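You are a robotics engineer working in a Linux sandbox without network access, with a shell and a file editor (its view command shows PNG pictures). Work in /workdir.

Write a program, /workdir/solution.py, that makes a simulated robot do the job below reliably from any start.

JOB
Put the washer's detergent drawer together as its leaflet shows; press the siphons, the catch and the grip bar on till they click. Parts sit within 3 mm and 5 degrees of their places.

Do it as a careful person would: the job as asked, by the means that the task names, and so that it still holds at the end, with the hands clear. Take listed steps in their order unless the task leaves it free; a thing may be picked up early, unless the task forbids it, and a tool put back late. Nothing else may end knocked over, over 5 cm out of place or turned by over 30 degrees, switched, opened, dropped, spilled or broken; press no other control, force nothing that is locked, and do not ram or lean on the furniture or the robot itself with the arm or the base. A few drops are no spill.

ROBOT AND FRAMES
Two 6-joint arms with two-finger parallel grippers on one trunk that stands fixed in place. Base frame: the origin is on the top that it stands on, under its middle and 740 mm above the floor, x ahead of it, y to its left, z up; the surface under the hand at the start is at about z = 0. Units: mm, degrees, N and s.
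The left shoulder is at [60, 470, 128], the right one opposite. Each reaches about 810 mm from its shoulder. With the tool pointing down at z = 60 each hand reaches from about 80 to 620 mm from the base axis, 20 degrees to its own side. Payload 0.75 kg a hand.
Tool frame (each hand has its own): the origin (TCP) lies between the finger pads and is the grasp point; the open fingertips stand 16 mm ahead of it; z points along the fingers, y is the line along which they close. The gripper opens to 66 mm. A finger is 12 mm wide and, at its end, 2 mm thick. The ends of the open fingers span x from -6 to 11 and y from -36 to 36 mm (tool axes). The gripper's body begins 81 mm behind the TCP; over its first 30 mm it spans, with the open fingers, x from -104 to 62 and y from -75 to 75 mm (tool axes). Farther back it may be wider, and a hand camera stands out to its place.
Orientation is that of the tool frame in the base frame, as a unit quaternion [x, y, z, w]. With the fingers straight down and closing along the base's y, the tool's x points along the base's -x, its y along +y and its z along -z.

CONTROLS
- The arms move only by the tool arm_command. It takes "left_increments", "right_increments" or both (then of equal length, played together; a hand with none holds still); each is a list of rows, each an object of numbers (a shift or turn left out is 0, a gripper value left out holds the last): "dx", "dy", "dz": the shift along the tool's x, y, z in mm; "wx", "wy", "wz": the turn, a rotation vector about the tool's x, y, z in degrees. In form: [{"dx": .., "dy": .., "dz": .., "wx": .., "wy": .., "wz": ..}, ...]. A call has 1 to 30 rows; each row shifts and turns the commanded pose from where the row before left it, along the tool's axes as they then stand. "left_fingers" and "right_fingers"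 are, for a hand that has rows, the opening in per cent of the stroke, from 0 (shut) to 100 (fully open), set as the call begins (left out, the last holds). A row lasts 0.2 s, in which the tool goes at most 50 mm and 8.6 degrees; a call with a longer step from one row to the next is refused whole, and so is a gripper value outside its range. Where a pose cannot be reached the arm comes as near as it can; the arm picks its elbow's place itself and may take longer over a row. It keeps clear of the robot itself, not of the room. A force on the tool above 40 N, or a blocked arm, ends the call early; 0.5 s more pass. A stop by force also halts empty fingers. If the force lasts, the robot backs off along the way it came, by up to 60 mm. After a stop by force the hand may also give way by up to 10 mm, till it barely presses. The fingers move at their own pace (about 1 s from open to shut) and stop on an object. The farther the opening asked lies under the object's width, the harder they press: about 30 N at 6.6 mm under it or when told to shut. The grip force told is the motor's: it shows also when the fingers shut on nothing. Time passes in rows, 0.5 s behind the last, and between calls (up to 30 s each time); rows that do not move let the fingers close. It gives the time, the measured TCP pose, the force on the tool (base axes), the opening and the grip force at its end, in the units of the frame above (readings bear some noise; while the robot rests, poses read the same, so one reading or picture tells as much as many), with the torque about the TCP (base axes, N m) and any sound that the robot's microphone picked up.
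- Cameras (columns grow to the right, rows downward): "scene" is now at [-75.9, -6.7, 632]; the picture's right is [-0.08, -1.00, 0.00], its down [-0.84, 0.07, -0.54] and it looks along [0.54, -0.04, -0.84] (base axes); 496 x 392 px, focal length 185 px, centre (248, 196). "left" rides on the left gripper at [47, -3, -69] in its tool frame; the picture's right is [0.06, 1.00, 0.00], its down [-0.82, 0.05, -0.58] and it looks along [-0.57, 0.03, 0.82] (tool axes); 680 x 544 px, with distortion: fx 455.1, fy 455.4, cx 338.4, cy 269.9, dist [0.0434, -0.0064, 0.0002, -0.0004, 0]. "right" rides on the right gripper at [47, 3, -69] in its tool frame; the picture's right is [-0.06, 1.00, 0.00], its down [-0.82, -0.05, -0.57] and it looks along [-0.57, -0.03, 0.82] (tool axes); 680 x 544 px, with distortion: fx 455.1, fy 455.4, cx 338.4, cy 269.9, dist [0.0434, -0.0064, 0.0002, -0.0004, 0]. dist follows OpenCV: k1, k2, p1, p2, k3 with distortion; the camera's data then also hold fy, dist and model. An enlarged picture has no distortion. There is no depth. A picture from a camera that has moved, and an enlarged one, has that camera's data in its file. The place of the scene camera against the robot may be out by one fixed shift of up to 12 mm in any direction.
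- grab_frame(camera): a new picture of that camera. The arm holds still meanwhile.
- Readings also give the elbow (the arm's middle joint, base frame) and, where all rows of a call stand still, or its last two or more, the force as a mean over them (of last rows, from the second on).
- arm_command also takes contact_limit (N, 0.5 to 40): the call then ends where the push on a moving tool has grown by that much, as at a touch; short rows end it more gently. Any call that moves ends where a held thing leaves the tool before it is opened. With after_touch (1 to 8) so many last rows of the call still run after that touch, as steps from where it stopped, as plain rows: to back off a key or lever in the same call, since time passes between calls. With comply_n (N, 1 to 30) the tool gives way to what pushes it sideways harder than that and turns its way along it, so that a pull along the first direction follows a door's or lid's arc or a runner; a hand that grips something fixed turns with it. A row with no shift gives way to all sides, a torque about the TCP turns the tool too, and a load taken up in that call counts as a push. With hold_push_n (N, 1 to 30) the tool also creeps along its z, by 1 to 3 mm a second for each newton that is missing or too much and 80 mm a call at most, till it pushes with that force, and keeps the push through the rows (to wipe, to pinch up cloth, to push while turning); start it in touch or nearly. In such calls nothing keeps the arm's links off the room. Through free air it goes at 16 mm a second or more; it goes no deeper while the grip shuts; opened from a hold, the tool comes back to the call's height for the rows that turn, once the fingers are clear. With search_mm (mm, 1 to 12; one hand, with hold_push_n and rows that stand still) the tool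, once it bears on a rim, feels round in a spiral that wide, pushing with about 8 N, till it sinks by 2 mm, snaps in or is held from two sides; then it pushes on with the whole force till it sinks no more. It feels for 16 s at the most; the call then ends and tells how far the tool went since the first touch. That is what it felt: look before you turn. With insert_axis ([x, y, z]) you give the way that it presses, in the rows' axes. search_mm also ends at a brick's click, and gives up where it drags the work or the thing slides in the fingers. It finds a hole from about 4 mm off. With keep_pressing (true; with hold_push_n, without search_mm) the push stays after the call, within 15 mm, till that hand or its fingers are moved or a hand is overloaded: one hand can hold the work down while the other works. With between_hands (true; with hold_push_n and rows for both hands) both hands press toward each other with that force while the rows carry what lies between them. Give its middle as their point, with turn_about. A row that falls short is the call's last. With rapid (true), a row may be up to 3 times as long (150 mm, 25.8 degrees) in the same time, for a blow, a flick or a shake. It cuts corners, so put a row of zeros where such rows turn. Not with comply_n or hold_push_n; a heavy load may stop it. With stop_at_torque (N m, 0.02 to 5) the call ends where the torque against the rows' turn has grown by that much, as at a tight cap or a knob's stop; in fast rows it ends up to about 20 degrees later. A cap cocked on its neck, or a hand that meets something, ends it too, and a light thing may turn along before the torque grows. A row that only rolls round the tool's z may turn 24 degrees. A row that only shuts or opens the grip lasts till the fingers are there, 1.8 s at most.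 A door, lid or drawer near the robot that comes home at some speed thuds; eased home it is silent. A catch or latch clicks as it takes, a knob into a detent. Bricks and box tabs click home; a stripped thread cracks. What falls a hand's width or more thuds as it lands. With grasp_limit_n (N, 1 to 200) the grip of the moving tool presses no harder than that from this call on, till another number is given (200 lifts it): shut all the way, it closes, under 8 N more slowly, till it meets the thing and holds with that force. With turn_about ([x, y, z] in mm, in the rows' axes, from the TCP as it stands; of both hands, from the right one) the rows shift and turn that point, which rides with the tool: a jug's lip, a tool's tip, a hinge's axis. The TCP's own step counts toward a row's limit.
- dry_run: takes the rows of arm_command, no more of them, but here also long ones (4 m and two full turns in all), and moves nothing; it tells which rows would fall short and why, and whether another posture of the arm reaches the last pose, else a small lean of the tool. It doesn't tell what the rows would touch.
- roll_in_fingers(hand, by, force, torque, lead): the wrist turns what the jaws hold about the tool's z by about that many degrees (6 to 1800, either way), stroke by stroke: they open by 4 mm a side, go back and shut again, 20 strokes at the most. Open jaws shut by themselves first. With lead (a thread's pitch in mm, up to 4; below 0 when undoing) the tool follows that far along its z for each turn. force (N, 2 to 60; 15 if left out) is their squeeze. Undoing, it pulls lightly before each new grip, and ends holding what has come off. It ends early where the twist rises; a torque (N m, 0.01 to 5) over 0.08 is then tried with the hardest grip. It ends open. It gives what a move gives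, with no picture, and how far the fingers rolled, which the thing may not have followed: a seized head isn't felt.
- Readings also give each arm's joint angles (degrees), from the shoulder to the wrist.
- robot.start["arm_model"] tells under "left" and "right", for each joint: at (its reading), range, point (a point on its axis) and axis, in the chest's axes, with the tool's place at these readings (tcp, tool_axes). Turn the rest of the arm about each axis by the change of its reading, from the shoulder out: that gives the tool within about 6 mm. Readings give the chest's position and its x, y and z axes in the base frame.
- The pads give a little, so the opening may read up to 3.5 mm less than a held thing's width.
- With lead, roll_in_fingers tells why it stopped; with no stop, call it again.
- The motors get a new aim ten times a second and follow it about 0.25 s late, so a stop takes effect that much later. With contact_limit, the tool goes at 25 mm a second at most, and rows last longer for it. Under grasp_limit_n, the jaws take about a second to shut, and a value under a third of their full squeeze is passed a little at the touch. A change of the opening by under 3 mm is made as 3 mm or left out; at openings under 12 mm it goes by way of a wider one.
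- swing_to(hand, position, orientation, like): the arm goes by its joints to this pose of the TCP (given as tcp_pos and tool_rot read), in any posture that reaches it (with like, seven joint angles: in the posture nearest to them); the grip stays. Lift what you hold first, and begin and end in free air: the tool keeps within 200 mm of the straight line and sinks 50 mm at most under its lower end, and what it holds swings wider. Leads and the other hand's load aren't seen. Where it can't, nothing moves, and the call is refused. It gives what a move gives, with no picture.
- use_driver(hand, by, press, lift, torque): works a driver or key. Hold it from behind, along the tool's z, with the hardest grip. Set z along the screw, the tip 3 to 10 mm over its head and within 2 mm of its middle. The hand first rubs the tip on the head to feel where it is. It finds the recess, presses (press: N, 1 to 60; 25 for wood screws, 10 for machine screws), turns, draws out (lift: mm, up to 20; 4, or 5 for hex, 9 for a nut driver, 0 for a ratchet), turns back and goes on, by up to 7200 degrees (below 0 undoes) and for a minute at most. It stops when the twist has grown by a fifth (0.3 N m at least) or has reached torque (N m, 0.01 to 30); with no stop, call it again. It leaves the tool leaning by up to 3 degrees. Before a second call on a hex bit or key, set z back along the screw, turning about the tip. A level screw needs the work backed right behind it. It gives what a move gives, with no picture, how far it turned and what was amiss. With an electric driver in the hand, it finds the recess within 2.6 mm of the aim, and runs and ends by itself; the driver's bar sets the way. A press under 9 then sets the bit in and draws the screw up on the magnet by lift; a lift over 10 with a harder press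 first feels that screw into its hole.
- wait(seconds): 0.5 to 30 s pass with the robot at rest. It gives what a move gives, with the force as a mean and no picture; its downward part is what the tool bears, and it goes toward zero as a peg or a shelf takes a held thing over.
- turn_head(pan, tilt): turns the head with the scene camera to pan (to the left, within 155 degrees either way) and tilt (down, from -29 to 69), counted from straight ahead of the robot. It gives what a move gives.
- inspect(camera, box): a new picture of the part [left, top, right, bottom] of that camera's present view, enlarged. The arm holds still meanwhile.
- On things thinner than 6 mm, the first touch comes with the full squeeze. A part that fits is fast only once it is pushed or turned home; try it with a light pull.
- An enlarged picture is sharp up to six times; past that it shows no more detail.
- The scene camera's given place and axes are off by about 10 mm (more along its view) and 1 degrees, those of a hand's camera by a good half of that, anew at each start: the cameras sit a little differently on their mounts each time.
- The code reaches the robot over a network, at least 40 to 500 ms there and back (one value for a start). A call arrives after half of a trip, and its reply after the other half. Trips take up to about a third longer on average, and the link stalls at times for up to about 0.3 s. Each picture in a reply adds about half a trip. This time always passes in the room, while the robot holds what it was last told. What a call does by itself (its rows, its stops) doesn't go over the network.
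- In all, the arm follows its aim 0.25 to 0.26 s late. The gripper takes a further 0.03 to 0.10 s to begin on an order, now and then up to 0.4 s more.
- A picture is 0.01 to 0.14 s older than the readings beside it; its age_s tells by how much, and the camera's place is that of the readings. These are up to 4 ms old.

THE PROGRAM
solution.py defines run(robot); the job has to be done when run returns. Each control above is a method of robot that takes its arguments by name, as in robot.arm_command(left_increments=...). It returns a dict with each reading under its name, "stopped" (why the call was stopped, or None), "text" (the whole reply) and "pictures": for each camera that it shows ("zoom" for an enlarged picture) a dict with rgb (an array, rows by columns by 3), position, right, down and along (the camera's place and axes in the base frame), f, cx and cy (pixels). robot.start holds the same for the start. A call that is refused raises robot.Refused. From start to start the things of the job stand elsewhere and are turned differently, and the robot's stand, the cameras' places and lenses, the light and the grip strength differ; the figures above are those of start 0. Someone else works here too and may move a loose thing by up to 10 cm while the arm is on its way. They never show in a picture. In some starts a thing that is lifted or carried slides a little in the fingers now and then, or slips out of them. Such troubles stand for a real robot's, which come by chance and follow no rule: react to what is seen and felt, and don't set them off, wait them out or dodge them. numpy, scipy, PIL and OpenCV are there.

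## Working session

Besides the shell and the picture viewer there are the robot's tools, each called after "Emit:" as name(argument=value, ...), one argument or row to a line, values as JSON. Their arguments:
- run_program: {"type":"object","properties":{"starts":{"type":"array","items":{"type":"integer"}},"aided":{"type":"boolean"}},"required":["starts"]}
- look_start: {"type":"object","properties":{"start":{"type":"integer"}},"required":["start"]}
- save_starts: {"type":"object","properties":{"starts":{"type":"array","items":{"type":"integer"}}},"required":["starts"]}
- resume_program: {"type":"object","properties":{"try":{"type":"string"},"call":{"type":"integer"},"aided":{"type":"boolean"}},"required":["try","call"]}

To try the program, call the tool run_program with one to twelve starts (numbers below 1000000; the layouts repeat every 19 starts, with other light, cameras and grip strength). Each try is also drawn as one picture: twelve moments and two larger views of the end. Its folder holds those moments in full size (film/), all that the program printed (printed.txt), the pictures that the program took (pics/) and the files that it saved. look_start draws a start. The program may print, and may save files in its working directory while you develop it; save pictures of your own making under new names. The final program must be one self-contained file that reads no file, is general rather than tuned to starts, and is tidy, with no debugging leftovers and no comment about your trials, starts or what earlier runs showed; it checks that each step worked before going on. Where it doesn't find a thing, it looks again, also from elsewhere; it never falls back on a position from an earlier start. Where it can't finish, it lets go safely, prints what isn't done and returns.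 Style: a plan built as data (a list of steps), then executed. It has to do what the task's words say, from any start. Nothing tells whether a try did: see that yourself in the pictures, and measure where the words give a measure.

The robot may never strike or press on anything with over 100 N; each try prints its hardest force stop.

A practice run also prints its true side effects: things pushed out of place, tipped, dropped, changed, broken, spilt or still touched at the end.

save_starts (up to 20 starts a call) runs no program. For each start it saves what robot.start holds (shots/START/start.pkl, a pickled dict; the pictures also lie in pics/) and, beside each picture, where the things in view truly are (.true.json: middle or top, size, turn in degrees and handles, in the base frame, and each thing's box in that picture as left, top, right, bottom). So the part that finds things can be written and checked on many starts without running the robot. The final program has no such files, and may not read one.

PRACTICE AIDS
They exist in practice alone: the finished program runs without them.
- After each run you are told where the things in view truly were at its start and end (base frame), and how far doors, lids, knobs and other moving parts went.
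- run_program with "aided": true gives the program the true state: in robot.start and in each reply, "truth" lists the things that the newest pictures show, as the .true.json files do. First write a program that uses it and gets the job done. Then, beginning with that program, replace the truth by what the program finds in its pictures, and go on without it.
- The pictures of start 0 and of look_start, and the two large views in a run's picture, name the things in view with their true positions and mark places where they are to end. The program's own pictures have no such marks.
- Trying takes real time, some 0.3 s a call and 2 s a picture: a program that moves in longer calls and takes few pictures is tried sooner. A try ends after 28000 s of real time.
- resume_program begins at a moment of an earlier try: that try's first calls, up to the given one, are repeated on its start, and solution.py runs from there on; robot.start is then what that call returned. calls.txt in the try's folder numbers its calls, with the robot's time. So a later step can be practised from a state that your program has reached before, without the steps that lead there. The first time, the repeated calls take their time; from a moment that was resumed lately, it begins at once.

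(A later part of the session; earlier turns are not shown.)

```bash
cd /workdir; cat > tt.py <<'E'
import json,glob
for s in range(19):
    print('start',s)
    d={}
    for c in ['scene','left','right']:
        for t in json.load(open(f'shots/{s}/pics/000_{c}.true.json'))['things']:
            d[t['name']]=t
    for n,t in d.items():
        print('   ',n,t['centre'],t['size'],t['yaw'],t['tilt'],{k:v for k,v in t.items() if k not in ('name','centre','size','yaw','tilt','box')})
E
python3 tt.py; python3 -c "
import pickle
d=pickle.load(open('shots/0/start.pkl','rb'))
for k,v in d.items():
    if k!='pictures': print(k,v)
print(d['pictures']['left'].keys())
"
```

```text
start 0
    long divider [251.0, 0.0, 33.0] [253.0, 9.0, 48.0] -90.0 0 {'foot_top_z': [9.0, 57.0]}
    short divider [259.0, 310.0, 40.0] [65.0, 3.0, 62.0] -90.0 0 {'foot_top_z': [9.0, 71.0]}
    liquid flap [319.0, 310.0, 40.0] [65.0, 3.0, 62.0] -90.0 0 {'foot_top_z': [9.0, 71.0]}
    softener cup [343.0, -392.0, 39.0] [80.0, 54.0, 60.0] -58.0 0 {'foot_top_z': [9.0, 69.0]}
    bleach cup [400.0, -258.0, 39.0] [60.0, 54.0, 60.0] -94.0 0 {'foot_top_z': [9.0, 69.0]}
    front panel [449.0, 239.0, 46.0] [21.0, 152.0, 74.0] -90.0 0 {'foot_top_z': [9.0, 83.0]}
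    softener siphon [427.0, -345.0, 22.0] [28.0, 28.0, 53.0] -104.0 80 {'foot_top_z': [-2.0, 45.0]}
    bleach siphon [529.0, -379.0, 22.0] [28.0, 28.0, 53.0] 24.0 80 {'foot_top_z': [-2.0, 45.0]}
    release catch [233.0, -298.0, 18.0] [32.0, 18.0, 25.0] 58.0 90 {'foot_top_z': [9.0, 27.0]}
    grip bar [419.0, 287.0, 17.0] [16.0, 90.0, 15.0] -104.0 0 {'foot_top_z': [9.0, 24.0]}
    drawer body [389.0, 3.0, 37.0] [267.0, 132.0, 52.0] -90.0 0 {'foot_top_z': [11.0, 63.0]}
    detergent drawer board [379.0, 10.0, 12.0] [820.0, 336.0, 23.0] -90.0 0 {'foot_top_z': [0.0, 23.0]}
    detergent drawer leaflet [649.0, 10.0, 133.0] [420.0, 193.0, 265.0] -90.0 0 {'foot_top_z': [0.0, 265.0]}
start 1
    long divider [251.0, 0.0, 33.0] [253.0, 9.0, 48.0] -90.0 0 {'foot_top_z': [9.0, 57.0]}
    short divider [259.0, 310.0, 40.0] [65.0, 3.0, 62.0] -90.0 0 {'foot_top_z': [9.0, 71.0]}
    liquid flap [319.0, 310.0, 40.0] [65.0, 3.0, 62.0] -90.0 0 {'foot_top_z': [9.0, 71.0]}
    softener cup [555.0, -363.0, 38.0] [80.0, 54.0, 60.0] -173.0 12 {'foot_top_z': [0.0, 76.0]}
    bleach cup [384.0, -230.0, 39.0] [60.0, 54.0, 60.0] -90.0 0 {'foot_top_z': [9.0, 69.0]}
    front panel [411.0, 398.0, 46.0] [21.0, 152.0, 74.0] 93.0 0 {'foot_top_z': [9.0, 83.0]}
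    softener siphon [437.0, -467.0, 13.0] [28.0, 28.0, 53.0] 87.0 80 {'foot_top_z': [-8.0, 33.0]}
    bleach siphon [461.0, -405.0, 16.0] [28.0, 28.0, 53.0] -38.0 110 {'foot_top_z': [-12.0, 43.0]}
    release catch [323.0, -272.0, 18.0] [32.0, 18.0, 25.0] 178.0 90 {'foot_top_z': [9.0, 27.0]}
    grip bar [555.0, 291.0, 15.0] [16.0, 90.0, 15.0] -104.0 10 {'foot_top_z': [0.0, 30.0]}
    drawer body [389.0, 4.0, 37.0] [267.0, 132.0, 52.0] -90.0 0 {'foot_top_z': [11.0, 63.0]}
    detergent drawer board [379.0, 10.0, 12.0] [820.0, 336.0, 23.0] -90.0 0 {'foot_top_z': [0.0, 23.0]}
    detergent drawer leaflet [649.0, 10.0, 133.0] [420.0, 193.0, 265.0] -90.0 0 {'foot_top_z': [0.0, 265.0]}
start 2
    long divider [251.0, 0.0, 33.0] [253.0, 9.0, 48.0] -90.0 0 {'foot_top_z': [9.0, 57.0]}
    short divider [259.0, 310.0, 40.0] [65.0, 3.0, 62.0] -90.0 0 {'foot_top_z': [9.0, 71.0]}
    liquid flap [319.0, 310.0, 40.0] [65.0, 3.0, 62.0] -90.0 0 {'foot_top_z': [9.0, 71.0]}
    softener cup [357.0, -397.0, 39.0] [80.0, 54.0, 60.0] 151.0 0 {'foot_top_z': [9.0, 69.0]}
    bleach cup [384.0, -230.0, 39.0] [60.0, 54.0, 60.0] -90.0 0 {'foot_top_z': [9.0, 69.0]}
    front panel [432.0, 262.0, 46.0] [21.0, 152.0, 74.0] -72.0 0 {'foot_top_z': [9.0, 83.0]}
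    softener siphon [479.0, -253.0, 22.0] [28.0, 28.0, 53.0] -71.0 80 {'foot_top_z': [-2.0, 45.0]}
    bleach siphon [505.0, -376.0, 22.0] [28.0, 28.0, 53.0] -70.0 80 {'foot_top_z': [-2.0, 45.0]}
    release catch [175.0, -49.0, 9.0] [32.0, 18.0, 25.0] -143.0 90 {'foot_top_z': [0.0, 18.0]}
    grip bar [494.0, 388.0, 17.0] [16.0, 90.0, 15.0] 158.0 0 {'foot_top_z': [9.0, 24.0]}
    drawer body [389.0, 3.0, 37.0] [267.0, 132.0, 52.0] -90.0 0 {'foot_top_z': [11.0, 63.0]}
    detergent drawer board [379.0, 10.0, 12.0] [820.0, 336.0, 23.0] -90.0 0 {'foot_top_z': [0.0, 23.0]}
    detergent drawer leaflet [649.0, 10.0, 133.0] [420.0, 193.0, 265.0] -90.0 0 {'foot_top_z': [0.0, 265.0]}
start 3
    long divider [251.0, -50.0, 33.0] [253.0, 9.0, 48.0] -90.0 0 {'foot_top_z': [9.0, 57.0]}
    short divider [259.0, 260.0, 40.0] [65.0, 3.0, 62.0] -90.0 0 {'foot_top_z': [9.0, 71.0]}
    liquid flap [319.0, 260.0, 40.0] [65.0, 3.0, 62.0] -90.0 0 {'foot_top_z': [9.0, 71.0]}
    softener cup [507.0, -341.0, 39.0] [80.0, 54.0, 60.0] 90.0 0 {'foot_top_z': [9.0, 69.0]}
    bleach cup [390.0, -324.0, 39.0] [60.0, 54.0, 60.0] 177.0 0 {'foot_top_z': [9.0, 69.0]}
    front panel [422.0, 219.0, 46.0] [21.0, 152.0, 74.0] 160.0 0 {'foot_top_z': [9.0, 83.0]}
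    softener siphon [399.0, -467.0, 16.0] [28.0, 28.0, 53.0] -101.0 110 {'foot_top_z': [-9.0, 40.0]}
    bleach siphon [353.0, -420.0, 22.0] [28.0, 28.0, 53.0] 27.0 80 {'foot_top_z': [-2.0, 45.0]}
    release catch [210.0, 36.0, 18.0] [32.0, 18.0, 25.0] 35.0 90 {'foot_top_z': [9.0, 27.0]}
    grip bar [389.0, 355.0, 17.0] [16.0, 90.0, 15.0] -161.0 0 {'foot_top_z': [9.0, 24.0]}
    drawer body [389.0, -47.0, 37.0] [267.0, 132.0, 52.0] -90.0 0 {'foot_top_z': [11.0, 63.0]}
    detergent drawer board [379.0, -40.0, 12.0] [820.0, 336.0, 23.0] -90.0 0 {'foot_top_z': [0.0, 23.0]}
    detergent drawer leaflet [649.0, -40.0, 133.0] [420.0, 193.0, 265.0] -90.0 0 {'foot_top_z': [0.0, 265.0]}
start 4
    long divider [251.0, 0.0, 33.0] [253.0, 9.0, 48.0] -90.0 0 {'foot_top_z': [9.0, 57.0]}
    short divider [259.0, 310.0, 40.0] [65.0, 3.0, 62.0] -90.0 0 {'foot_top_z': [9.0, 71.0]}
    liquid flap [319.0, 310.0, 40.0] [65.0, 3.0, 62.0] -90.0 0 {'foot_top_z': [9.0, 71.0]}
    softener cup [559.0, -272.0, 37.0] [80.0, 54.0, 60.0] -114.0 11 {'foot_top_z': [0.0, 75.0]}
    bleach cup [383.0, -258.0, 39.0] [60.0, 54.0, 60.0] 91.0 0 {'foot_top_z': [9.0, 69.0]}
    front panel [518.0, 249.0, 46.0] [21.0, 152.0, 74.0] 1.0 0 {'foot_top_z': [9.0, 83.0]}
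    softener siphon [345.0, -418.0, 13.0] [28.0, 28.0, 53.0] -142.0 79 {'foot_top_z': [-11.0, 38.0]}
    bleach siphon [598.0, -374.0, 13.0] [28.0, 28.0, 53.0] 153.0 80 {'foot_top_z': [-8.0, 33.0]}
    release catch [180.0, -120.0, 13.0] [32.0, 18.0, 25.0] -114.0 180 {'foot_top_z': [0.0, 25.0]}
    grip bar [408.0, 299.0, 17.0] [16.0, 90.0, 15.0] 21.0 0 {'foot_top_z': [9.0, 24.0]}
    drawer body [389.0, 4.0, 37.0] [267.0, 132.0, 52.0] -90.0 0 {'foot_top_z': [11.0, 63.0]}
    detergent drawer board [379.0, 10.0, 12.0] [820.0, 336.0, 23.0] -90.0 0 {'foot_top_z': [0.0, 23.0]}
    detergent drawer leaflet [649.0, 10.0, 133.0] [420.0, 193.0, 265.0] -90.0 0 {'foot_top_z': [0.0, 265.0]}
start 5
    long divider [251.0, 0.0, 33.0] [253.0, 9.0, 48.0] -90.0 0 {'foot_top_z': [9.0, 57.0]}
    short divider [259.0, 310.0, 40.0] [65.0, 3.0, 62.0] -90.0 0 {'foot_top_z': [9.0, 71.0]}
    liquid flap [319.0, 310.0, 40.0] [65.0, 3.0, 62.0] -90.0 0 {'foot_top_z': [9.0, 71.0]}
    softener cup [477.0, -269.0, 39.0] [80.0, 54.0, 60.0] 30.0 0 {'foot_top_z': [9.0, 69.0]}
    bleach cup [353.0, -413.0, 36.0] [60.0, 54.0, 60.0] -2.0 16 {'foot_top_z': [0.0, 73.0]}
    front panel [456.0, 416.0, 46.0] [21.0, 152.0, 74.0] -137.0 0 {'foot_top_z': [9.0, 83.0]}
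    softener siphon [535.0, -365.0, 22.0] [28.0, 28.0, 53.0] 101.0 80 {'foot_top_z': [-2.0, 45.0]}
    bleach siphon [352.0, -310.0, 22.0] [28.0, 28.0, 53.0] -109.0 80 {'foot_top_z': [-2.0, 45.0]}
    release catch [303.0, -282.0, 18.0] [32.0, 18.0, 25.0] 32.0 90 {'foot_top_z': [9.0, 27.0]}
    grip bar [532.0, 289.0, 17.0] [16.0, 90.0, 15.0] 155.0 0 {'foot_top_z': [9.0, 24.0]}
    drawer body [389.0, 4.0, 37.0] [267.0, 132.0, 52.0] -90.0 0 {'foot_top_z': [11.0, 63.0]}
    detergent drawer board [379.0, 10.0, 12.0] [820.0, 336.0, 23.0] -90.0 0 {'foot_top_z': [0.0, 23.0]}
    detergent drawer leaflet [649.0, 10.0, 133.0] [420.0, 193.0, 265.0] -90.0 0 {'foot_top_z': [0.0, 265.0]}
start 6
    long divider [251.0, 0.0, 33.0] [253.0, 9.0, 48.0] -90.0 0 {'foot_top_z': [9.0, 57.0]}
    short divider [259.0, 310.0, 40.0] [65.0, 3.0, 62.0] -90.0 0 {'foot_top_z': [9.0, 71.0]}
    liquid flap [319.0, 310.0, 40.0] [65.0, 3.0, 62.0] -90.0 0 {'foot_top_z': [9.0, 71.0]}
    softener cup [517.0, -398.0, 39.0] [80.0, 54.0, 60.0] -12.0 0 {'foot_top_z': [9.0, 69.0]}
    bleach cup [347.0, -252.0, 39.0] [60.0, 54.0, 60.0] 175.0 0 {'foot_top_z': [9.0, 69.0]}
    front panel [490.0, 330.0, 46.0] [21.0, 152.0, 74.0] 80.0 0 {'foot_top_z': [9.0, 83.0]}
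    softener siphon [437.0, -375.0, 22.0] [28.0, 28.0, 53.0] 171.0 80 {'foot_top_z': [4.0, 40.0]}
    bleach siphon [538.0, -239.0, 22.0] [28.0, 28.0, 53.0] 162.0 80 {'foot_top_z': [4.0, 40.0]}
    release catch [187.0, -115.0, 9.0] [32.0, 18.0, 25.0] 35.0 90 {'foot_top_z': [0.0, 18.0]}
    grip bar [403.0, 395.0, 17.0] [16.0, 90.0, 15.0] 66.0 0 {'foot_top_z': [9.0, 24.0]}
    drawer body [389.0, 4.0, 37.0] [267.0, 132.0, 52.0] -90.0 0 {'foot_top_z': [11.0, 63.0]}
    detergent drawer board [379.0, 10.0, 12.0] [820.0, 336.0, 23.0] -90.0 0 {'foot_top_z': [0.0, 23.0]}
    detergent drawer leaflet [649.0, 10.0, 133.0] [420.0, 193.0, 265.0] -90.0 0 {'foot_top_z': [0.0, 265.0]}
start 7
    long divider [201.0, 0.0, 33.0] [253.0, 9.0, 48.0] -90.0 0 {'foot_top_z': [9.0, 57.0]}
    short divider [209.0, 310.0, 40.0] [65.0, 3.0, 62.0] -90.0 0 {'foot_top_z': [9.0, 71.0]}
    liquid flap [269.0, 310.0, 40.0] [65.0, 3.0, 62.0] -90.0 0 {'foot_top_z': [9.0, 71.0]}
    softener cup [424.0, -230.0, 39.0] [80.0, 54.0, 60.0] -90.0 0 {'foot_top_z': [9.0, 69.0]}
    bleach cup [342.0, -271.0, 39.0] [60.0, 54.0, 60.0] -163.0 0 {'foot_top_z': [9.0, 69.0]}
    front panel [306.0, 406.0, 46.0] [21.0, 152.0, 74.0] 107.0 0 {'foot_top_z': [9.0, 83.0]}
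    softener siphon [324.0, -416.0, 16.0] [28.0, 28.0, 53.0] -66.0 110 {'foot_top_z': [-9.0, 40.0]}
    bleach siphon [457.0, -381.0, 22.0] [28.0, 28.0, 53.0] -30.0 80 {'foot_top_z': [-2.0, 45.0]}
    drawer body [339.0, 4.0, 37.0] [267.0, 132.0, 52.0] -90.0 0 {'foot_top_z': [11.0, 63.0]}
    detergent drawer board [329.0, 10.0, 12.0] [820.0, 336.0, 23.0] -90.0 0 {'foot_top_z': [0.0, 23.0]}
    detergent drawer leaflet [602.0, 37.0, 133.0] [420.0, 193.0, 265.0] -90.0 0 {'foot_top_z': [0.0, 265.0]}
start 8
    long divider [201.0, 0.0, 33.0] [253.0, 9.0, 48.0] -90.0 0 {'foot_top_z': [9.0, 57.0]}
    short divider [209.0, 310.0, 40.0] [65.0, 3.0, 62.0] -90.0 0 {'foot_top_z': [9.0, 71.0]}
    liquid flap [269.0, 310.0, 40.0] [65.0, 3.0, 62.0] -90.0 0 {'foot_top_z': [9.0, 71.0]}
    softener cup [424.0, -230.0, 39.0] [80.0, 54.0, 60.0] -90.0 0 {'foot_top_z': [9.0, 69.0]}
    bleach cup [298.0, -271.0, 39.0] [60.0, 54.0, 60.0] 79.0 0 {'foot_top_z': [9.0, 69.0]}
    front panel [486.0, 294.0, 46.0] [21.0, 152.0, 74.0] 86.0 0 {'foot_top_z': [9.0, 83.0]}
    softener siphon [376.0, -360.0, 22.0] [28.0, 28.0, 53.0] -146.0 80 {'foot_top_z': [-2.0, 45.0]}
    bleach siphon [312.0, -412.0, 16.0] [28.0, 28.0, 53.0] -108.0 110 {'foot_top_z': [-9.0, 40.0]}
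    grip bar [343.0, 315.0, 17.0] [16.0, 90.0, 15.0] 36.0 0 {'foot_top_z': [9.0, 24.0]}
    drawer body [339.0, 4.0, 37.0] [267.0, 132.0, 52.0] -90.0 0 {'foot_top_z': [11.0, 63.0]}
    detergent drawer board [329.0, 10.0, 12.0] [820.0, 336.0, 23.0] -90.0 0 {'foot_top_z': [0.0, 23.0]}
    detergent drawer leaflet [599.0, 10.0, 133.0] [420.0, 193.0, 265.0] -90.0 0 {'foot_top_z': [0.0, 265.0]}
start 9
    long divider [251.0, 0.0, 33.0] [253.0, 9.0, 48.0] -90.0 0 {'foot_top_z': [9.0, 57.0]}
    short divider [259.0, 310.0, 40.0] [65.0, 3.0, 62.0] -90.0 0 {'foot_top_z': [9.0, 71.0]}
    liquid flap [319.0, 310.0, 40.0] [65.0, 3.0, 62.0] -90.0 0 {'foot_top_z': [9.0, 71.0]}
    softener cup [531.0, -259.0, 39.0] [80.0, 54.0, 60.0] 162.0 0 {'foot_top_z': [9.0, 69.0]}
    bleach cup [370.0, -218.0, 39.0] [60.0, 54.0, 60.0] 89.0 0 {'foot_top_z': [9.0, 69.0]}
    front panel [386.0, 352.0, 46.0] [21.0, 152.0, 74.0] 163.0 0 {'foot_top_z': [9.0, 83.0]}
    softener siphon [386.0, -279.0, 22.0] [28.0, 28.0, 53.0] -101.0 80 {'foot_top_z': [4.0, 40.0]}
    bleach siphon [446.0, -373.0, 22.0] [28.0, 28.0, 53.0] 175.0 80 {'foot_top_z': [4.0, 40.0]}
    release catch [216.0, -187.0, 17.0] [32.0, 18.0, 25.0] 51.0 79 {'foot_top_z': [6.0, 29.0]}
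    drawer body [389.0, 4.0, 37.0] [267.0, 132.0, 52.0] -90.0 0 {'foot_top_z': [11.0, 63.0]}
    detergent drawer board [379.0, 10.0, 12.0] [820.0, 336.0, 23.0] -90.0 0 {'foot_top_z': [0.0, 23.0]}
    detergent drawer leaflet [649.0, 10.0, 133.0] [420.0, 193.0, 265.0] -90.0 0 {'foot_top_z': [0.0, 265.0]}
start 10
    long divider [251.0, 0.0, 33.0] [253.0, 9.0, 48.0] -90.0 0 {'foot_top_z': [9.0, 57.0]}
    short divider [259.0, 310.0, 40.0] [65.0, 3.0, 62.0] -90.0 0 {'foot_top_z': [9.0, 71.0]}
    liquid flap [319.0, 310.0, 40.0] [65.0, 3.0, 62.0] -90.0 0 {'foot_top_z': [9.0, 71.0]}
    softener cup [559.0, -280.0, 37.0] [80.0, 54.0, 60.0] 33.0 10 {'foot_top_z': [0.0, 75.0]}
    bleach cup [364.0, -397.0, 39.0] [60.0, 54.0, 60.0] -54.0 0 {'foot_top_z': [9.0, 69.0]}
    front panel [461.0, 403.0, 46.0] [21.0, 152.0, 74.0] -161.0 0 {'foot_top_z': [9.0, 83.0]}
    softener siphon [382.0, -258.0, 22.0] [28.0, 28.0, 53.0] -32.0 80 {'foot_top_z': [-2.0, 45.0]}
    bleach siphon [448.0, -415.0, 15.0] [28.0, 28.0, 53.0] -103.0 99 {'foot_top_z': [-3.0, 33.0]}
    release catch [193.0, 64.0, 9.0] [32.0, 18.0, 25.0] -137.0 90 {'foot_top_z': [0.0, 18.0]}
    grip bar [371.0, 339.0, 17.0] [16.0, 90.0, 15.0] -156.0 0 {'foot_top_z': [9.0, 24.0]}
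    drawer body [389.0, 3.0, 37.0] [267.0, 132.0, 52.0] -90.0 0 {'foot_top_z': [11.0, 63.0]}
    detergent drawer board [379.0, 10.0, 12.0] [820.0, 336.0, 23.0] -90.0 0 {'foot_top_z': [0.0, 23.0]}
    detergent drawer leaflet [649.0, 10.0, 133.0] [420.0, 193.0, 265.0] -90.0 0 {'foot_top_z': [0.0, 265.0]}
start 11
    long divider [251.0, 0.0, 33.0] [253.0, 9.0, 48.0] -90.0 0 {'foot_top_z': [9.0, 57.0]}
    short divider [259.0, 310.0, 40.0] [65.0, 3.0, 62.0] -90.0 0 {'foot_top_z': [9.0, 71.0]}
    liquid flap [319.0, 310.0, 40.0] [65.0, 3.0, 62.0] -90.0 0 {'foot_top_z': [9.0, 71.0]}
    softener cup [471.0, -243.0, 39.0] [80.0, 54.0, 60.0] 20.0 0 {'foot_top_z': [9.0, 69.0]}
    bleach cup [384.0, -230.0, 39.0] [60.0, 54.0, 60.0] -90.0 0 {'foot_top_z': [9.0, 69.0]}
    front panel [449.0, 239.0, 46.0] [21.0, 152.0, 74.0] -90.0 0 {'foot_top_z': [9.0, 83.0]}
    softener siphon [533.0, -314.0, 22.0] [28.0, 28.0, 53.0] -179.0 80 {'foot_top_z': [-2.0, 45.0]}
    bleach siphon [490.0, -379.0, 22.0] [28.0, 28.0, 53.0] -111.0 80 {'foot_top_z': [-2.0, 45.0]}
    release catch [310.0, -326.0, 18.0] [32.0, 18.0, 25.0] -2.0 90 {'foot_top_z': [9.0, 27.0]}
    grip bar [506.0, 383.0, 17.0] [16.0, 90.0, 15.0] 136.0 0 {'foot_top_z': [9.0, 24.0]}
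    drawer body [389.0, 4.0, 37.0] [267.0, 132.0, 52.0] -90.0 0 {'foot_top_z': [11.0, 63.0]}
    detergent drawer board [379.0, 10.0, 12.0] [820.0, 336.0, 23.0] -90.0 0 {'foot_top_z': [0.0, 23.0]}
    detergent drawer leaflet [649.0, 10.0, 133.0] [420.0, 193.0, 265.0] -90.0 0 {'foot_top_z': [0.0, 265.0]}
start 12
    long divider [251.0, 0.0, 33.0] [253.0, 9.0, 48.0] -90.0 0 {'foot_top_z': [9.0, 57.0]}
    short divider [259.0, 310.0, 40.0] [65.0, 3.0, 62.0] -90.0 0 {'foot_top_z': [9.0, 71.0]}
    liquid flap [319.0, 310.0, 40.0] [65.0, 3.0, 62.0] -90.0 0 {'foot_top_z': [9.0, 71.0]}
    softener cup [371.0, -414.0, 36.0] [80.0, 54.0, 60.0] 180.0 16 {'foot_top_z': [0.0, 72.0]}
    bleach cup [384.0, -230.0, 39.0] [60.0, 54.0, 60.0] -90.0 0 {'foot_top_z': [9.0, 69.0]}
    front panel [476.0, 262.0, 46.0] [21.0, 152.0, 74.0] -91.0 0 {'foot_top_z': [9.0, 83.0]}
    softener siphon [350.0, -327.0, 22.0] [28.0, 28.0, 53.0] -13.0 80 {'foot_top_z': [-2.0, 45.0]}
    bleach siphon [540.0, -230.0, 21.0] [28.0, 28.0, 53.0] 30.0 71 {'foot_top_z': [-1.0, 43.0]}
    release catch [194.0, -128.0, 12.0] [32.0, 18.0, 25.0] 26.0 74 {'foot_top_z': [-4.0, 29.0]}
    grip bar [538.0, 331.0, 17.0] [16.0, 90.0, 15.0] 124.0 0 {'foot_top_z': [9.0, 24.0]}
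    drawer body [389.0, 3.0, 37.0] [267.0, 132.0, 52.0] -90.0 0 {'foot_top_z': [11.0, 63.0]}
    detergent drawer board [379.0, 10.0, 12.0] [820.0, 336.0, 23.0] -90.0 0 {'foot_top_z': [0.0, 23.0]}
    detergent drawer leaflet [649.0, 10.0, 133.0] [420.0, 193.0, 265.0] -90.0 0 {'foot_top_z': [0.0, 265.0]}
start 13
    long divider [251.0, 0.0, 33.0] [253.0, 9.0, 48.0] -90.0 0 {'foot_top_z': [9.0, 57.0]}
    short divider [259.0, 310.0, 40.0] [65.0, 3.0, 62.0] -90.0 0 {'foot_top_z': [9.0, 71.0]}
    liquid flap [319.0, 310.0, 40.0] [65.0, 3.0, 62.0] -90.0 0 {'foot_top_z': [9.0, 71.0]}
    softener cup [508.0, -299.0, 39.0] [80.0, 54.0, 60.0] 131.0 0 {'foot_top_z': [9.0, 69.0]}
    bleach cup [341.0, -385.0, 39.0] [60.0, 54.0, 60.0] 90.0 0 {'foot_top_z': [9.0, 69.0]}
    front panel [440.0, 336.0, 46.0] [21.0, 152.0, 74.0] -165.0 0 {'foot_top_z': [9.0, 83.0]}
    softener siphon [563.0, -384.0, 14.0] [28.0, 28.0, 53.0] -77.0 78 {'foot_top_z': [-11.0, 38.0]}
    bleach siphon [414.0, -367.0, 22.0] [28.0, 28.0, 53.0] -101.0 80 {'foot_top_z': [-2.0, 45.0]}
    release catch [158.0, 85.0, 9.0] [32.0, 18.0, 25.0] -34.0 90 {'foot_top_z': [0.0, 18.0]}
    grip bar [355.0, 312.0, 17.0] [16.0, 90.0, 15.0] -16.0 0 {'foot_top_z': [9.0, 24.0]}
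    drawer body [389.0, 3.0, 37.0] [267.0, 132.0, 52.0] -90.0 0 {'foot_top_z': [11.0, 63.0]}
    detergent drawer board [379.0, 10.0, 12.0] [820.0, 336.0, 23.0] -90.0 0 {'foot_top_z': [0.0, 23.0]}
    detergent drawer leaflet [649.0, 10.0, 133.0] [420.0, 193.0, 265.0] -90.0 0 {'foot_top_z': [0.0, 265.0]}
start 14
    long divider [251.0, 0.0, 33.0] [253.0, 9.0, 48.0] -90.0 0 {'foot_top_z': [9.0, 57.0]}
    short divider [259.0, 310.0, 40.0] [65.0, 3.0, 62.0] -90.0 0 {'foot_top_z': [9.0, 71.0]}
    liquid flap [319.0, 310.0, 40.0] [65.0, 3.0, 62.0] -90.0 0 {'foot_top_z': [9.0, 71.0]}
    softener cup [565.0, -291.0, 37.0] [80.0, 54.0, 60.0] 40.0 9 {'foot_top_z': [0.0, 73.0]}
    bleach cup [391.0, -249.0, 39.0] [60.0, 54.0, 60.0] 76.0 0 {'foot_top_z': [9.0, 69.0]}
    front panel [435.0, 267.0, 46.0] [21.0, 152.0, 74.0] -32.0 0 {'foot_top_z': [9.0, 83.0]}
    bleach siphon [361.0, -416.0, 14.0] [28.0, 28.0, 53.0] -63.0 94 {'foot_top_z': [-7.0, 35.0]}
    release catch [317.0, -218.0, 18.0] [32.0, 18.0, 25.0] -108.0 90 {'foot_top_z': [9.0, 27.0]}
    grip bar [427.0, 408.0, 17.0] [16.0, 90.0, 15.0] -46.0 0 {'foot_top_z': [9.0, 24.0]}
    drawer body [389.0, 3.0, 37.0] [267.0, 132.0, 52.0] -90.0 0 {'foot_top_z': [11.0, 63.0]}
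    detergent drawer board [379.0, 10.0, 12.0] [820.0, 336.0, 23.0] -90.0 0 {'foot_top_z': [0.0, 23.0]}
    detergent drawer leaflet [649.0, 10.0, 133.0] [420.0, 193.0, 265.0] -90.0 0 {'foot_top_z': [0.0, 265.0]}
start 15
    long divider [251.0, 0.0, 33.0] [253.0, 9.0, 48.0] -90.0 0 {'foot_top_z': [9.0, 57.0]}
    short divider [259.0, 310.0, 40.0] [65.0, 3.0, 62.0] -90.0 0 {'foot_top_z': [9.0, 71.0]}
    liquid flap [319.0, 310.0, 40.0] [65.0, 3.0, 62.0] -90.0 0 {'foot_top_z': [9.0, 71.0]}
    softener cup [474.0, -230.0, 39.0] [80.0, 54.0, 60.0] -90.0 0 {'foot_top_z': [9.0, 69.0]}
    bleach cup [351.0, -241.0, 39.0] [60.0, 54.0, 60.0] 74.0 0 {'foot_top_z': [9.0, 69.0]}
    front panel [388.0, 466.0, 13.0] [21.0, 152.0, 74.0] -103.0 101 {'foot_top_z': [-5.0, 30.0]}
    softener siphon [427.0, -345.0, 22.0] [28.0, 28.0, 53.0] -140.0 80 {'foot_top_z': [-2.0, 45.0]}
    bleach siphon [510.0, -405.0, 16.0] [28.0, 28.0, 53.0] -64.0 110 {'foot_top_z': [-9.0, 41.0]}
    release catch [180.0, -119.0, 9.0] [32.0, 18.0, 25.0] 144.0 90 {'foot_top_z': [0.0, 18.0]}
    grip bar [508.0, 302.0, 17.0] [16.0, 90.0, 15.0] 71.0 0 {'foot_top_z': [9.0, 24.0]}
    drawer body [389.0, 3.0, 37.0] [267.0, 132.0, 52.0] -90.0 0 {'foot_top_z': [11.0, 63.0]}
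    detergent drawer board [379.0, 10.0, 12.0] [820.0, 336.0, 23.0] -90.0 0 {'foot_top_z': [0.0, 23.0]}
    detergent drawer leaflet [649.0, 10.0, 133.0] [420.0, 193.0, 265.0] -90.0 0 {'foot_top_z': [0.0, 265.0]}
start 16
    long divider [251.0, -50.0, 33.0] [253.0, 9.0, 48.0] -90.0 0 {'foot_top_z': [9.0, 57.0]}
    short divider [259.0, 260.0, 40.0] [65.0, 3.0, 62.0] -90.0 0 {'foot_top_z': [9.0, 71.0]}
    liquid flap [319.0, 260.0, 40.0] [65.0, 3.0, 62.0] -90.0 0 {'foot_top_z': [9.0, 71.0]}
    softener cup [485.0, -294.0, 39.0] [80.0, 54.0, 60.0] -65.0 0 {'foot_top_z': [9.0, 69.0]}
    bleach cup [384.0, -280.0, 39.0] [60.0, 54.0, 60.0] -90.0 0 {'foot_top_z': [9.0, 69.0]}
    front panel [420.0, 238.0, 46.0] [21.0, 152.0, 74.0] -93.0 0 {'foot_top_z': [9.0, 83.0]}
    softener siphon [452.0, -431.0, 22.0] [28.0, 28.0, 53.0] 88.0 80 {'foot_top_z': [4.0, 40.0]}
    bleach siphon [501.0, -434.0, 22.0] [28.0, 28.0, 53.0] -53.0 79 {'foot_top_z': [3.0, 41.0]}
    release catch [301.0, -387.0, 18.0] [32.0, 18.0, 25.0] 99.0 90 {'foot_top_z': [9.0, 27.0]}
    grip bar [402.0, 339.0, 17.0] [16.0, 90.0, 15.0] 162.0 0 {'foot_top_z': [9.0, 24.0]}
    drawer body [389.0, -47.0, 37.0] [267.0, 132.0, 52.0] -90.0 0 {'foot_top_z': [11.0, 63.0]}
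    detergent drawer board [379.0, -40.0, 12.0] [820.0, 336.0, 23.0] -90.0 0 {'foot_top_z': [0.0, 23.0]}
    detergent drawer leaflet [649.0, -40.0, 133.0] [420.0, 193.0, 265.0] -90.0 0 {'foot_top_z': [0.0, 265.0]}
start 17
    long divider [251.0, 0.0, 33.0] [253.0, 9.0, 48.0] -90.0 0 {'foot_top_z': [9.0, 57.0]}
    short divider [259.0, 310.0, 40.0] [65.0, 3.0, 62.0] -90.0 0 {'foot_top_z': [9.0, 71.0]}
    liquid flap [319.0, 310.0, 40.0] [65.0, 3.0, 62.0] -90.0 0 {'foot_top_z': [9.0, 71.0]}
    softener cup [483.0, -240.0, 39.0] [80.0, 54.0, 60.0] 96.0 0 {'foot_top_z': [9.0, 69.0]}
    bleach cup [378.0, -262.0, 39.0] [60.0, 54.0, 60.0] 2.0 0 {'foot_top_z': [9.0, 69.0]}
    front panel [541.0, 270.0, 46.0] [21.0, 152.0, 74.0] 97.0 0 {'foot_top_z': [9.0, 83.0]}
    softener siphon [496.0, -447.0, 13.0] [28.0, 28.0, 53.0] -138.0 80 {'foot_top_z': [-8.0, 33.0]}
    bleach siphon [349.0, -366.0, 22.0] [28.0, 28.0, 53.0] -141.0 80 {'foot_top_z': [-2.0, 45.0]}
    release catch [309.0, -317.0, 18.0] [32.0, 18.0, 25.0] 100.0 90 {'foot_top_z': [9.0, 27.0]}
    grip bar [462.0, 356.0, 17.0] [16.0, 90.0, 15.0] -104.0 0 {'foot_top_z': [9.0, 24.0]}
    drawer body [389.0, 4.0, 37.0] [267.0, 132.0, 52.0] -90.0 0 {'foot_top_z': [11.0, 63.0]}
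    detergent drawer board [379.0, 10.0, 12.0] [820.0, 336.0, 23.0] -90.0 0 {'foot_top_z': [0.0, 23.0]}
    detergent drawer leaflet [649.0, 10.0, 133.0] [420.0, 193.0, 265.0] -90.0 0 {'foot_top_z': [0.0, 265.0]}
start 18
    long divider [251.0, 0.0, 33.0] [253.0, 9.0, 48.0] -90.0 0 {'foot_top_z': [9.0, 57.0]}
    short divider [259.0, 310.0, 40.0] [65.0, 3.0, 62.0] -90.0 0 {'foot_top_z': [9.0, 71.0]}
    liquid flap [319.0, 310.0, 40.0] [65.0, 3.0, 62.0] -90.0 0 {'foot_top_z': [9.0, 71.0]}
    softener cup [507.0, -408.0, 38.0] [80.0, 54.0, 60.0] -39.0 11 {'foot_top_z': [0.0, 76.0]}
    bleach cup [485.0, -226.0, 39.0] [60.0, 54.0, 60.0] -130.0 0 {'foot_top_z': [9.0, 69.0]}
    front panel [595.0, 320.0, 11.0] [21.0, 152.0, 74.0] -102.0 90 {'foot_top_z': [0.0, 21.0]}
    softener siphon [403.0, -250.0, 22.0] [28.0, 28.0, 53.0] -120.0 80 {'foot_top_z': [-2.0, 45.0]}
    bleach siphon [368.0, -341.0, 22.0] [28.0, 28.0, 53.0] -95.0 80 {'foot_top_z': [1.0, 42.0]}
    grip bar [372.0, 352.0, 17.0] [16.0, 90.0, 15.0] 19.0 0 {'foot_top_z': [9.0, 24.0]}
    drawer body [389.0, 4.0, 37.0] [267.0, 132.0, 52.0] -90.0 0 {'foot_top_z': [11.0, 63.0]}
    detergent drawer board [379.0, 10.0, 12.0] [820.0, 336.0, 23.0] -90.0 0 {'foot_top_z': [0.0, 23.0]}
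    detergent drawer leaflet [649.0, 10.0, 133.0] [420.0, 193.0, 265.0] -90.0 0 {'foot_top_z': [0.0, 265.0]}
stopped None
text time_s: 0.0
left_tcp_pos: [348.3, 66.5, 230.2]
left_tool_rot: [0.0, 1.0, 0.005, -0.004]
left_wrist_force: [-0.2, 0.1, -1.3]
left_moment: [0.0, 0.01, 0.02]
left_finger_gap: 66.0
left_grip_force: 0.0
left_joint angles: [54.5, 31.9, 0.0, 42.9, 0.0, 106.0, 54.4]
left_elbow: [182.0, 299.8, 351.1]
right_tcp_pos: [289.1, -204.2, 310.5]
right_tool_rot: [-0.001, 1.0, -0.003, -0.004]
right_wrist_force: [-0.6, 0.4, 1.0]
right_moment: [-0.05, 0.01, -0.01]
right_finger_gap: 66.0
right_grip_force: 0.0
right_joint angles: [49.2, 1.1, 0.0, 72.8, 0.1, 106.8, 49.1]
right_elbow: [102.9, -421.0, 426.9]
chest position: [0.1, 0.0, 128.2]
chest axes: [[1.0, 0.0, 0.0], [0.0, 1.0, 0.0], [0.0, 0.0, 1.0]]
head pan, tilt: [-4.6, 57.3]
time_s 0.0
left_tcp_pos [348.3, 66.5, 230.2]
left_tool_rot [0.0, 1.0, 0.005, -0.004]
left_wrist_force [-0.2, 0.1, -1.3]
left_moment [0.0, 0.01, 0.02]
left_finger_gap 66.0
left_grip_force 0.0
left_joint angles [54.5, 31.9, 0.0, 42.9, 0.0, 106.0, 54.4]
left_elbow [182.0, 299.8, 351.1]
right_tcp_pos [289.1, -204.2, 310.5]
right_tool_rot [-0.001, 1.0, -0.003, -0.004]
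right_wrist_force [-0.6, 0.4, 1.0]
right_moment [-0.05, 0.01, -0.01]
right_finger_gap 66.0
right_grip_force 0.0
right_joint angles [49.2, 1.1, 0.0, 72.8, 0.1, 106.8, 49.1]
right_elbow [102.9, -421.0, 426.9]
chest position [0.1, 0.0, 128.2]
chest axes [[1.0, 0.0, 0.0], [0.0, 1.0, 0.0], [0.0, 0.0, 1.0]]
head pan, tilt [-4.6, 57.3]
arm_model {'left': {'at': [54.45, 31.92, 0.0, 42.86, 0.04, 106.04, 54.38], 'range': [[-175.0, 175.0], [-104.0, 70.0], [0.0, 0.0], [2.0, 178.0], [-175.0, 175.0], [-105.0, 126.0], [-175.0, 175.0]], 'point': [[60.0, 470.0, -48.0], [60.0, 470.0, 0.0], [60.0, 470.0, 0.0], [181.6, 299.8, 223.2], [293.8, 142.8, 275.7], [349.9, 64.3, 302.0], [349.0, 65.5, 197.2]], 'axis': [[0.0, 0.0, -1.0], [0.8136, 0.5814, 0.0], [0.0, 0.0, 0.0], [0.8136, 0.5814, 0.0], [-0.561, 0.7851, -0.2626], [0.8138, 0.5812, -0.0007], [0.0089, -0.0112, 0.9999]], 'slides': [False, False, False, False, False, False, False], 'tcp': [348.2, 66.5, 102.2], 'tool_axes': [[-1.0, 0.0007, 0.0081], [0.0008, 0.9999, 0.0112], [-0.0081, 0.0112, -0.9999]]}, 'right': {'at': [49.19, 1.06, 0.0, 72.76, 0.1, 106.82, 49.05], 'range': [[-175.0, 175.0], [-104.0, 70.0], [0.0, 0.0], [2.0, 178.0], [-175.0, 175.0], [-105.0, 126.0], [-175.0, 175.0]], 'point': [[60.0, -470.0, -48.0], [60.0, -470.0, 0.0], [60.0, -470.0, 0.0], [102.5, -420.7, 298.9], [228.1, -275.4, 354.6], [290.9, -202.7, 382.5], [290.0, -203.5, 277.7]], 'axis': [[0.0, 0.0, 1.0], [-0.7568, 0.6536, 0.0], [0.0, 0.0, 0.0], [-0.7568, 0.6536, 0.0], [0.6277, 0.7269, 0.2786], [-0.7571, 0.6532, 0.0017], [-0.0086, -0.0074, -0.9999]], 'slides': [False, False, False, False, False, False, False], 'tcp': [289.2, -204.2, 182.7], 'tool_axes': [[-1.0, -0.002, 0.0078], [-0.0021, 1.0, -0.0074], [-0.0078, -0.0074, -0.9999]]}}
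dict_keys(['position', 'right', 'down', 'along', 'f', 'cx', 'cy', 'fy', 'dist', 'model', 'age_s', 'rgb'])
```

```bash
cd /workdir; cat > solution.py <<'E'
import numpy as np
from scipy.spatial.transform import Rotation as Rot
def pose(r,h):
    return np.array(r[h+'_tcp_pos']), Rot.from_quat(r[h+'_tool_rot']).as_matrix()
def rows(p0,R0,p1,R1,step=45,ang=8):
    rv=Rot.from_matrix(R0.T@R1).as_rotvec()
    n=int(max(1,np.ceil(np.linalg.norm(p1-p0)/step),np.ceil(np.degrees(np.linalg.norm(rv))/ang)))
    out=[];R=R0
    for i in range(n):
        d=R.T@(p1-p0)/n; w=np.degrees(rv/n)
        out.append(dict(dx=d[0],dy=d[1],dz=d[2],wx=w[0],wy=w[1],wz=w[2]))
        R=R@Rot.from_rotvec(rv/n).as_matrix()
    return out
D=np.diag([-1.,1,-1])
def run(robot):
    r=robot.start
    p,R=pose(r,'left')
    r=robot.arm_command(left_increments=rows(p,R,np.array([300,380,260.]),D))
    print(r['text']); print(r.keys(), r['pictures'].keys())
    p,R=pose(r,'right')
    r=robot.arm_command(right_increments=rows(p,R,np.array([300,-380,300.]),D))
    print(r['text'])
    r=robot.grab_frame(camera='scene')
    print(r['text'])
    r=robot.inspect(camera='scene',box=[165,75,285,165])
    print(r['text']); print({k:(v if k!='rgb' else v.shape) for k,v in r['pictures']['zoom'].items()})
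    r=robot.inspect(camera='scene',box=[170,75,230,125])
    r=robot.inspect(camera='scene',box=[190,150,280,220])
    r=robot.inspect(camera='scene',box=[110,145,200,235])
    r=robot.inspect(camera='scene',box=[270,145,360,235])
    p,R=pose(r,'left')
    R1=Rot.from_euler('y',-35,degrees=True).as_matrix()@D
    r=robot.arm_command(left_increments=rows(p,R,np.array([400,10,260.]),R1))
    print(r['text'])
    r=robot.grab_frame(camera='left')
    r=robot.inspect(camera='left',box=[100,0,600,400])
E
```

```text
(no output)
```

Emit:
run_program(
  starts=[0],
  aided=true,
)

```text
start 0: the program crashed; ended at 7 s after 8 calls; force stops 0; side effects: none; picture: runs/002_start0/film.png
truly, at the start (base frame, mm): long divider middle [251.0, 0.0, 33.0], turned -90.0 degrees; short divider middle [259.0, 310.0, 40.0], turned -90.0 degrees; liquid flap middle [319.0, 310.0, 40.0], turned -90.0 degrees; softener cup middle [343.0, -392.0, 39.0], turned -58.0 degrees; bleach cup middle [400.0, -258.0, 39.0], turned -94.0 degrees; front panel middle [449.0, 239.0, 46.0], turned -90.0 degrees; softener siphon middle [427.0, -345.0, 22.0], turned -104.0 degrees; bleach siphon middle [529.0, -379.0, 22.0], turned 24.0 degrees; release catch middle [233.0, -298.0, 18.0], turned 58.0 degrees; grip bar middle [419.0, 287.0, 17.0], turned -104.0 degrees; drawer body middle [389.0, 3.0, 37.0], turned -90.0 degrees; detergent drawer board middle [379.0, 10.0, 12.0], turned -90.0 degrees; detergent drawer leaflet middle [649.0, 10.0, 133.0], turned -90.0 degrees
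truly, at the end (base frame, mm): long divider middle [251.0, 0.0, 33.0], turned -90.0 degrees; short divider middle [259.0, 310.0, 40.0], turned -90.0 degrees; liquid flap middle [319.0, 310.0, 40.0], turned -90.0 degrees; softener cup middle [343.0, -392.0, 39.0], turned -58.0 degrees; bleach cup middle [400.0, -258.0, 39.0], turned -94.0 degrees; front panel middle [449.0, 239.0, 46.0], turned -90.0 degrees; softener siphon middle [427.0, -345.0, 22.0], turned -104.0 degrees; bleach siphon middle [529.0, -379.0, 22.0], turned 24.0 degrees; release catch middle [233.0, -298.0, 18.0], turned 58.0 degrees; grip bar middle [419.0, 287.0, 17.0], turned -104.0 degrees
0.001, 1.0, -0.003, -0.004]
right_wrist_force: [0.3, 0.9, 0.1]
right_moment: [-0.1, 0.03, -0.03]
right_finger_gap: 66.0
right_grip_force: 0.1
right_joint angles: [49.2, 1.1, 0.0, 72.8, 0.2, 106.8, 49.0]
right_elbow: [102.9, -421.0, 426.9]
left joints allow a turn about the tool's z of: [190.0, -150.0]
chest position: [0.1, 0.0, 128.2]
chest axes: [[1.0, 0.0, 0.0], [0.0, 1.0, 0.0], [0.0, 0.0, 1.0]]
head pan, tilt: [-4.6, 57.3]
dict_keys(['stopped', 'text', 'time_s', 'left_tcp_pos', 'left_tool_rot', 'left_wrist_force', 'left_moment', 'left_finger_gap', 'left_grip_force', 'left_joint angles', 'left_elbow', 'right_tcp_pos', 'right_tool_rot', 'right_wrist_force', 'right_moment', 'right_finger_gap', 'right_grip_force', 'right_joint angles', 'right_elbow', "left joints allow a turn about the tool's z of", 'chest position', 'chest axes', 'head pan, tilt', 'truth', 'pictures']) dict_keys([])
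time_s: 4.0
left_tcp_pos: [303.3, 381.8, 260.1]
left_tool_rot: [0.0, 1.0, -0.005, -0.003]
left_wrist_force: [6.7, -3.5, 3.9]
left_moment: [-0.04, -0.2, -0.01]
left_finger_gap: 66.0
left_grip_force: 0.1
left_joint angles: [19.4, -18.6, 0.0, 103.1, 0.7, 95.6, 19.4]
left_elbow: [23.0, 483.0, 431.0]
right_tcp_pos: [299.3, -381.4, 298.6]
right_tool_rot: [0.001, 1.0, 0.0, -0.007]
right_wrist_force: [7.6, 3.7, 6.5]
right_moment: [-0.11, 0.24, -0.04]
right_finger_gap: 66.0
right_grip_force: 0.1
right_joint angles: [20.1, -17.8, 0.0, 95.0, 0.3, 103.6, 20.2]
right_elbow: [26.8, -481.8, 431.9]
right joints allow a turn about the tool's z of: [150.0, -190.0]
chest position: [0.1, 0.0, 128.2]
chest axes: [[1.0, 0.0, 0.0], [0.0, 1.0, 0.0], [0.0, 0.0, 1.0]]
head pan, tilt: [-4.6, 57.3]
taken
4.13 times; it has an f, cx and cy of its own
{'position': array([-75.9,  -6.7, 632. ]), 'right': array([-0.0801, -0.9968,  0.    ]), 'down': array([-0.8384,  0.0674, -0.5408]), 'along': array([ 0.5391, -0.0433, -0.8411]), 'f': 763.6, 'cx': 343.1, 'cy': 510.1, 'age_s': 0.131, 'rgb': (392, 496, 3)}
Traceback (most recent call last):
  File "solution.py", line 31, in run
    p,R=pose(r,'left')
        ~~~~^^^^^^^^^^
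  File "solution.py", line 4, in pose
    return np.array(r[h+'_tcp_pos']), Rot.from_quat(r[h+'_tool_rot']).as_matrix()
                    ~^^^^^^^^^^^^^^
KeyError: 'left_tcp_pos'
```

```bash
cd /workdir; sed -i "s/    r=robot.inspect(camera='scene',box=\[270,145,360,235\])/&\n    r=robot.wait(seconds=0.5)/" solution.py; ls -R runs/002_start0; cat runs/002_start0/calls.txt
```

```text
runs/002_start0:
calls.txt
film
film.png
pics
printed.txt
solution.py

runs/002_start0/film:
00_0s.png
01_0s.png
02_0s.png
03_4s.png
04_4s.png
05_4s.png
06_4s.png
07_4s.png
08_4s.png
09_7s.png
10_7s.png
11_7s.png

runs/002_start0/pics:
000_left.json
000_left.png
000_right.json
000_right.png
000_scene.json
000_scene.png
003_scene.json
003_scene.png
004_zoom.json
004_zoom.png
005_zoom.json
005_zoom.png
006_zoom.json
006_zoom.png
007_zoom.json
007_zoom.png
008_zoom.json
008_zoom.png
1 2.3 s arm_command
2 4.0 s arm_command
3 4.3 s grab_frame
4 4.9 s inspect
5 5.3 s inspect
6 5.8 s inspect
7 6.3 s inspect
8 6.8 s inspect
```

Emit:
run_program(
  starts=[0],
  aided=true,
)

```text
start 0: the program ran to its end; ended at 12 s after 12 calls; force stops 0; side effects: none; picture: runs/003_start0/film.png
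truly, at the start (base frame, mm): long divider middle [251.0, 0.0, 33.0], turned -90.0 degrees; short divider middle [259.0, 310.0, 40.0], turned -90.0 degrees; liquid flap middle [319.0, 310.0, 40.0], turned -90.0 degrees; softener cup middle [343.0, -392.0, 39.0], turned -58.0 degrees; bleach cup middle [400.0, -258.0, 39.0], turned -94.0 degrees; front panel middle [449.0, 239.0, 46.0], turned -90.0 degrees; softener siphon middle [427.0, -345.0, 22.0], turned -104.0 degrees; bleach siphon middle [529.0, -379.0, 22.0], turned 24.0 degrees; release catch middle [233.0, -298.0, 18.0], turned 58.0 degrees; grip bar middle [419.0, 287.0, 17.0], turned -104.0 degrees; drawer body middle [389.0, 3.0, 37.0], turned -90.0 degrees; detergent drawer board middle [379.0, 10.0, 12.0], turned -90.0 degrees; detergent drawer leaflet middle [649.0, 10.0, 133.0], turned -90.0 degrees
truly, at the end (base frame, mm): long divider middle [251.0, 0.0, 33.0], turned -90.0 degrees; short divider middle [259.0, 310.0, 40.0], turned -90.0 degrees; liquid flap middle [319.0, 310.0, 40.0], turned -90.0 degrees; softener cup middle [343.0, -392.0, 39.0], turned -58.0 degrees; bleach cup middle [400.0, -258.0, 39.0], turned -94.0 degrees; front panel middle [449.0, 239.0, 46.0], turned -90.0 degrees; softener siphon middle [427.0, -345.0, 22.0], turned -104.0 degrees; bleach siphon middle [529.0, -379.0, 22.0], turned 24.0 degrees; release catch middle [233.0, -298.0, 18.0], turned 58.0 degrees; grip bar middle [419.0, 287.0, 17.0], turned -104.0 degrees; drawer body middle [389.0, 3.0, 37.0], turned -90.0 degrees; detergent drawer board middle [379.0, 10.0, 12.0], turned -90.0 degrees; detergent drawer leaflet middle [649.0, 10.0, 133.0], turned -90.0 degrees
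e tool's z of: [190.0, -150.0]
chest position: [0.1, 0.0, 128.2]
chest axes: [[1.0, 0.0, 0.0], [0.0, 1.0, 0.0], [0.0, 0.0, 1.0]]
head pan, tilt: [-4.6, 57.3]
dict_keys(['stopped', 'text', 'time_s', 'left_tcp_pos', 'left_tool_rot', 'left_wrist_force', 'left_moment', 'left_finger_gap', 'left_grip_force', 'left_joint angles', 'left_elbow', 'right_tcp_pos', 'right_tool_rot', 'right_wrist_force', 'right_moment', 'right_finger_gap', 'right_grip_force', 'right_joint angles', 'right_elbow', "left joints allow a turn about the tool's z of", 'chest position', 'chest axes', 'head pan, tilt', 'truth', 'pictures']) dict_keys([])
time_s: 4.0
left_tcp_pos: [303.3, 381.8, 260.1]
left_tool_rot: [0.0, 1.0, -0.005, -0.003]
left_wrist_force: [6.7, -3.5, 3.9]
left_moment: [-0.04, -0.2, -0.01]
left_finger_gap: 66.0
left_grip_force: 0.1
left_joint angles: [19.4, -18.6, 0.0, 103.1, 0.7, 95.6, 19.4]
left_elbow: [23.0, 483.0, 431.0]
right_tcp_pos: [299.3, -381.4, 298.6]
right_tool_rot: [0.001, 1.0, 0.0, -0.007]
right_wrist_force: [7.6, 3.7, 6.5]
right_moment: [-0.11, 0.24, -0.04]
right_finger_gap: 66.0
right_grip_force: 0.1
right_joint angles: [20.1, -17.8, 0.0, 95.0, 0.3, 103.6, 20.2]
right_elbow: [26.8, -481.8, 431.9]
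right joints allow a turn about the tool's z of: [150.0, -190.0]
chest position: [0.1, 0.0, 128.2]
chest axes: [[1.0, 0.0, 0.0], [0.0, 1.0, 0.0], [0.0, 0.0, 1.0]]
head pan, tilt: [-4.6, 57.3]
taken
4.13 times; it has an f, cx and cy of its own
{'position': array([-75.9,  -6.7, 632. ]), 'right': array([-0.0801, -0.9968,  0.    ]), 'down': array([-0.8384,  0.0674, -0.5408]), 'along': array([ 0.5391, -0.0433, -0.8411]), 'f': 763.6, 'cx': 343.1, 'cy': 510.1, 'age_s': 0.131, 'rgb': (392, 496, 3)}
time_s: 10.9
left_tcp_pos: [394.9, 12.4, 259.5]
left_tool_rot: [0.003, 0.953, 0.001, 0.304]
left_wrist_force: [-5.8, 15.9, -7.2]
left_moment: [-0.16, -0.06, -0.12]
left_finger_gap: 66.0
left_grip_force: 0.0
left_joint angles: [64.4, 34.4, 0.0, 40.1, -31.5, 88.8, 60.0]
left_elbow: [154.0, 273.1, 342.0]
right_tcp_pos: [298.4, -382.0, 298.1]
right_tool_rot: [0.001, 1.0, 0.002, -0.006]
right_wrist_force: [5.5, 3.4, 3.9]
right_moment: [-0.09, 0.15, -0.05]
right_finger_gap: 66.0
right_grip_force: 0.0
right_joint angles: [19.9, -18.1, 0.0, 95.4, 0.4, 103.4, 20.1]
right_elbow: [25.8, -482.0, 432.1]
left joints allow a turn about the tool's z of: [230.0, -110.0]
chest position: [0.1, 0.0, 128.2]
chest axes: [[1.0, 0.0, 0.0], [0.0, 1.0, 0.0], [0.0, 0.0, 1.0]]
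head pan, tilt: [-4.6, 57.3]
```

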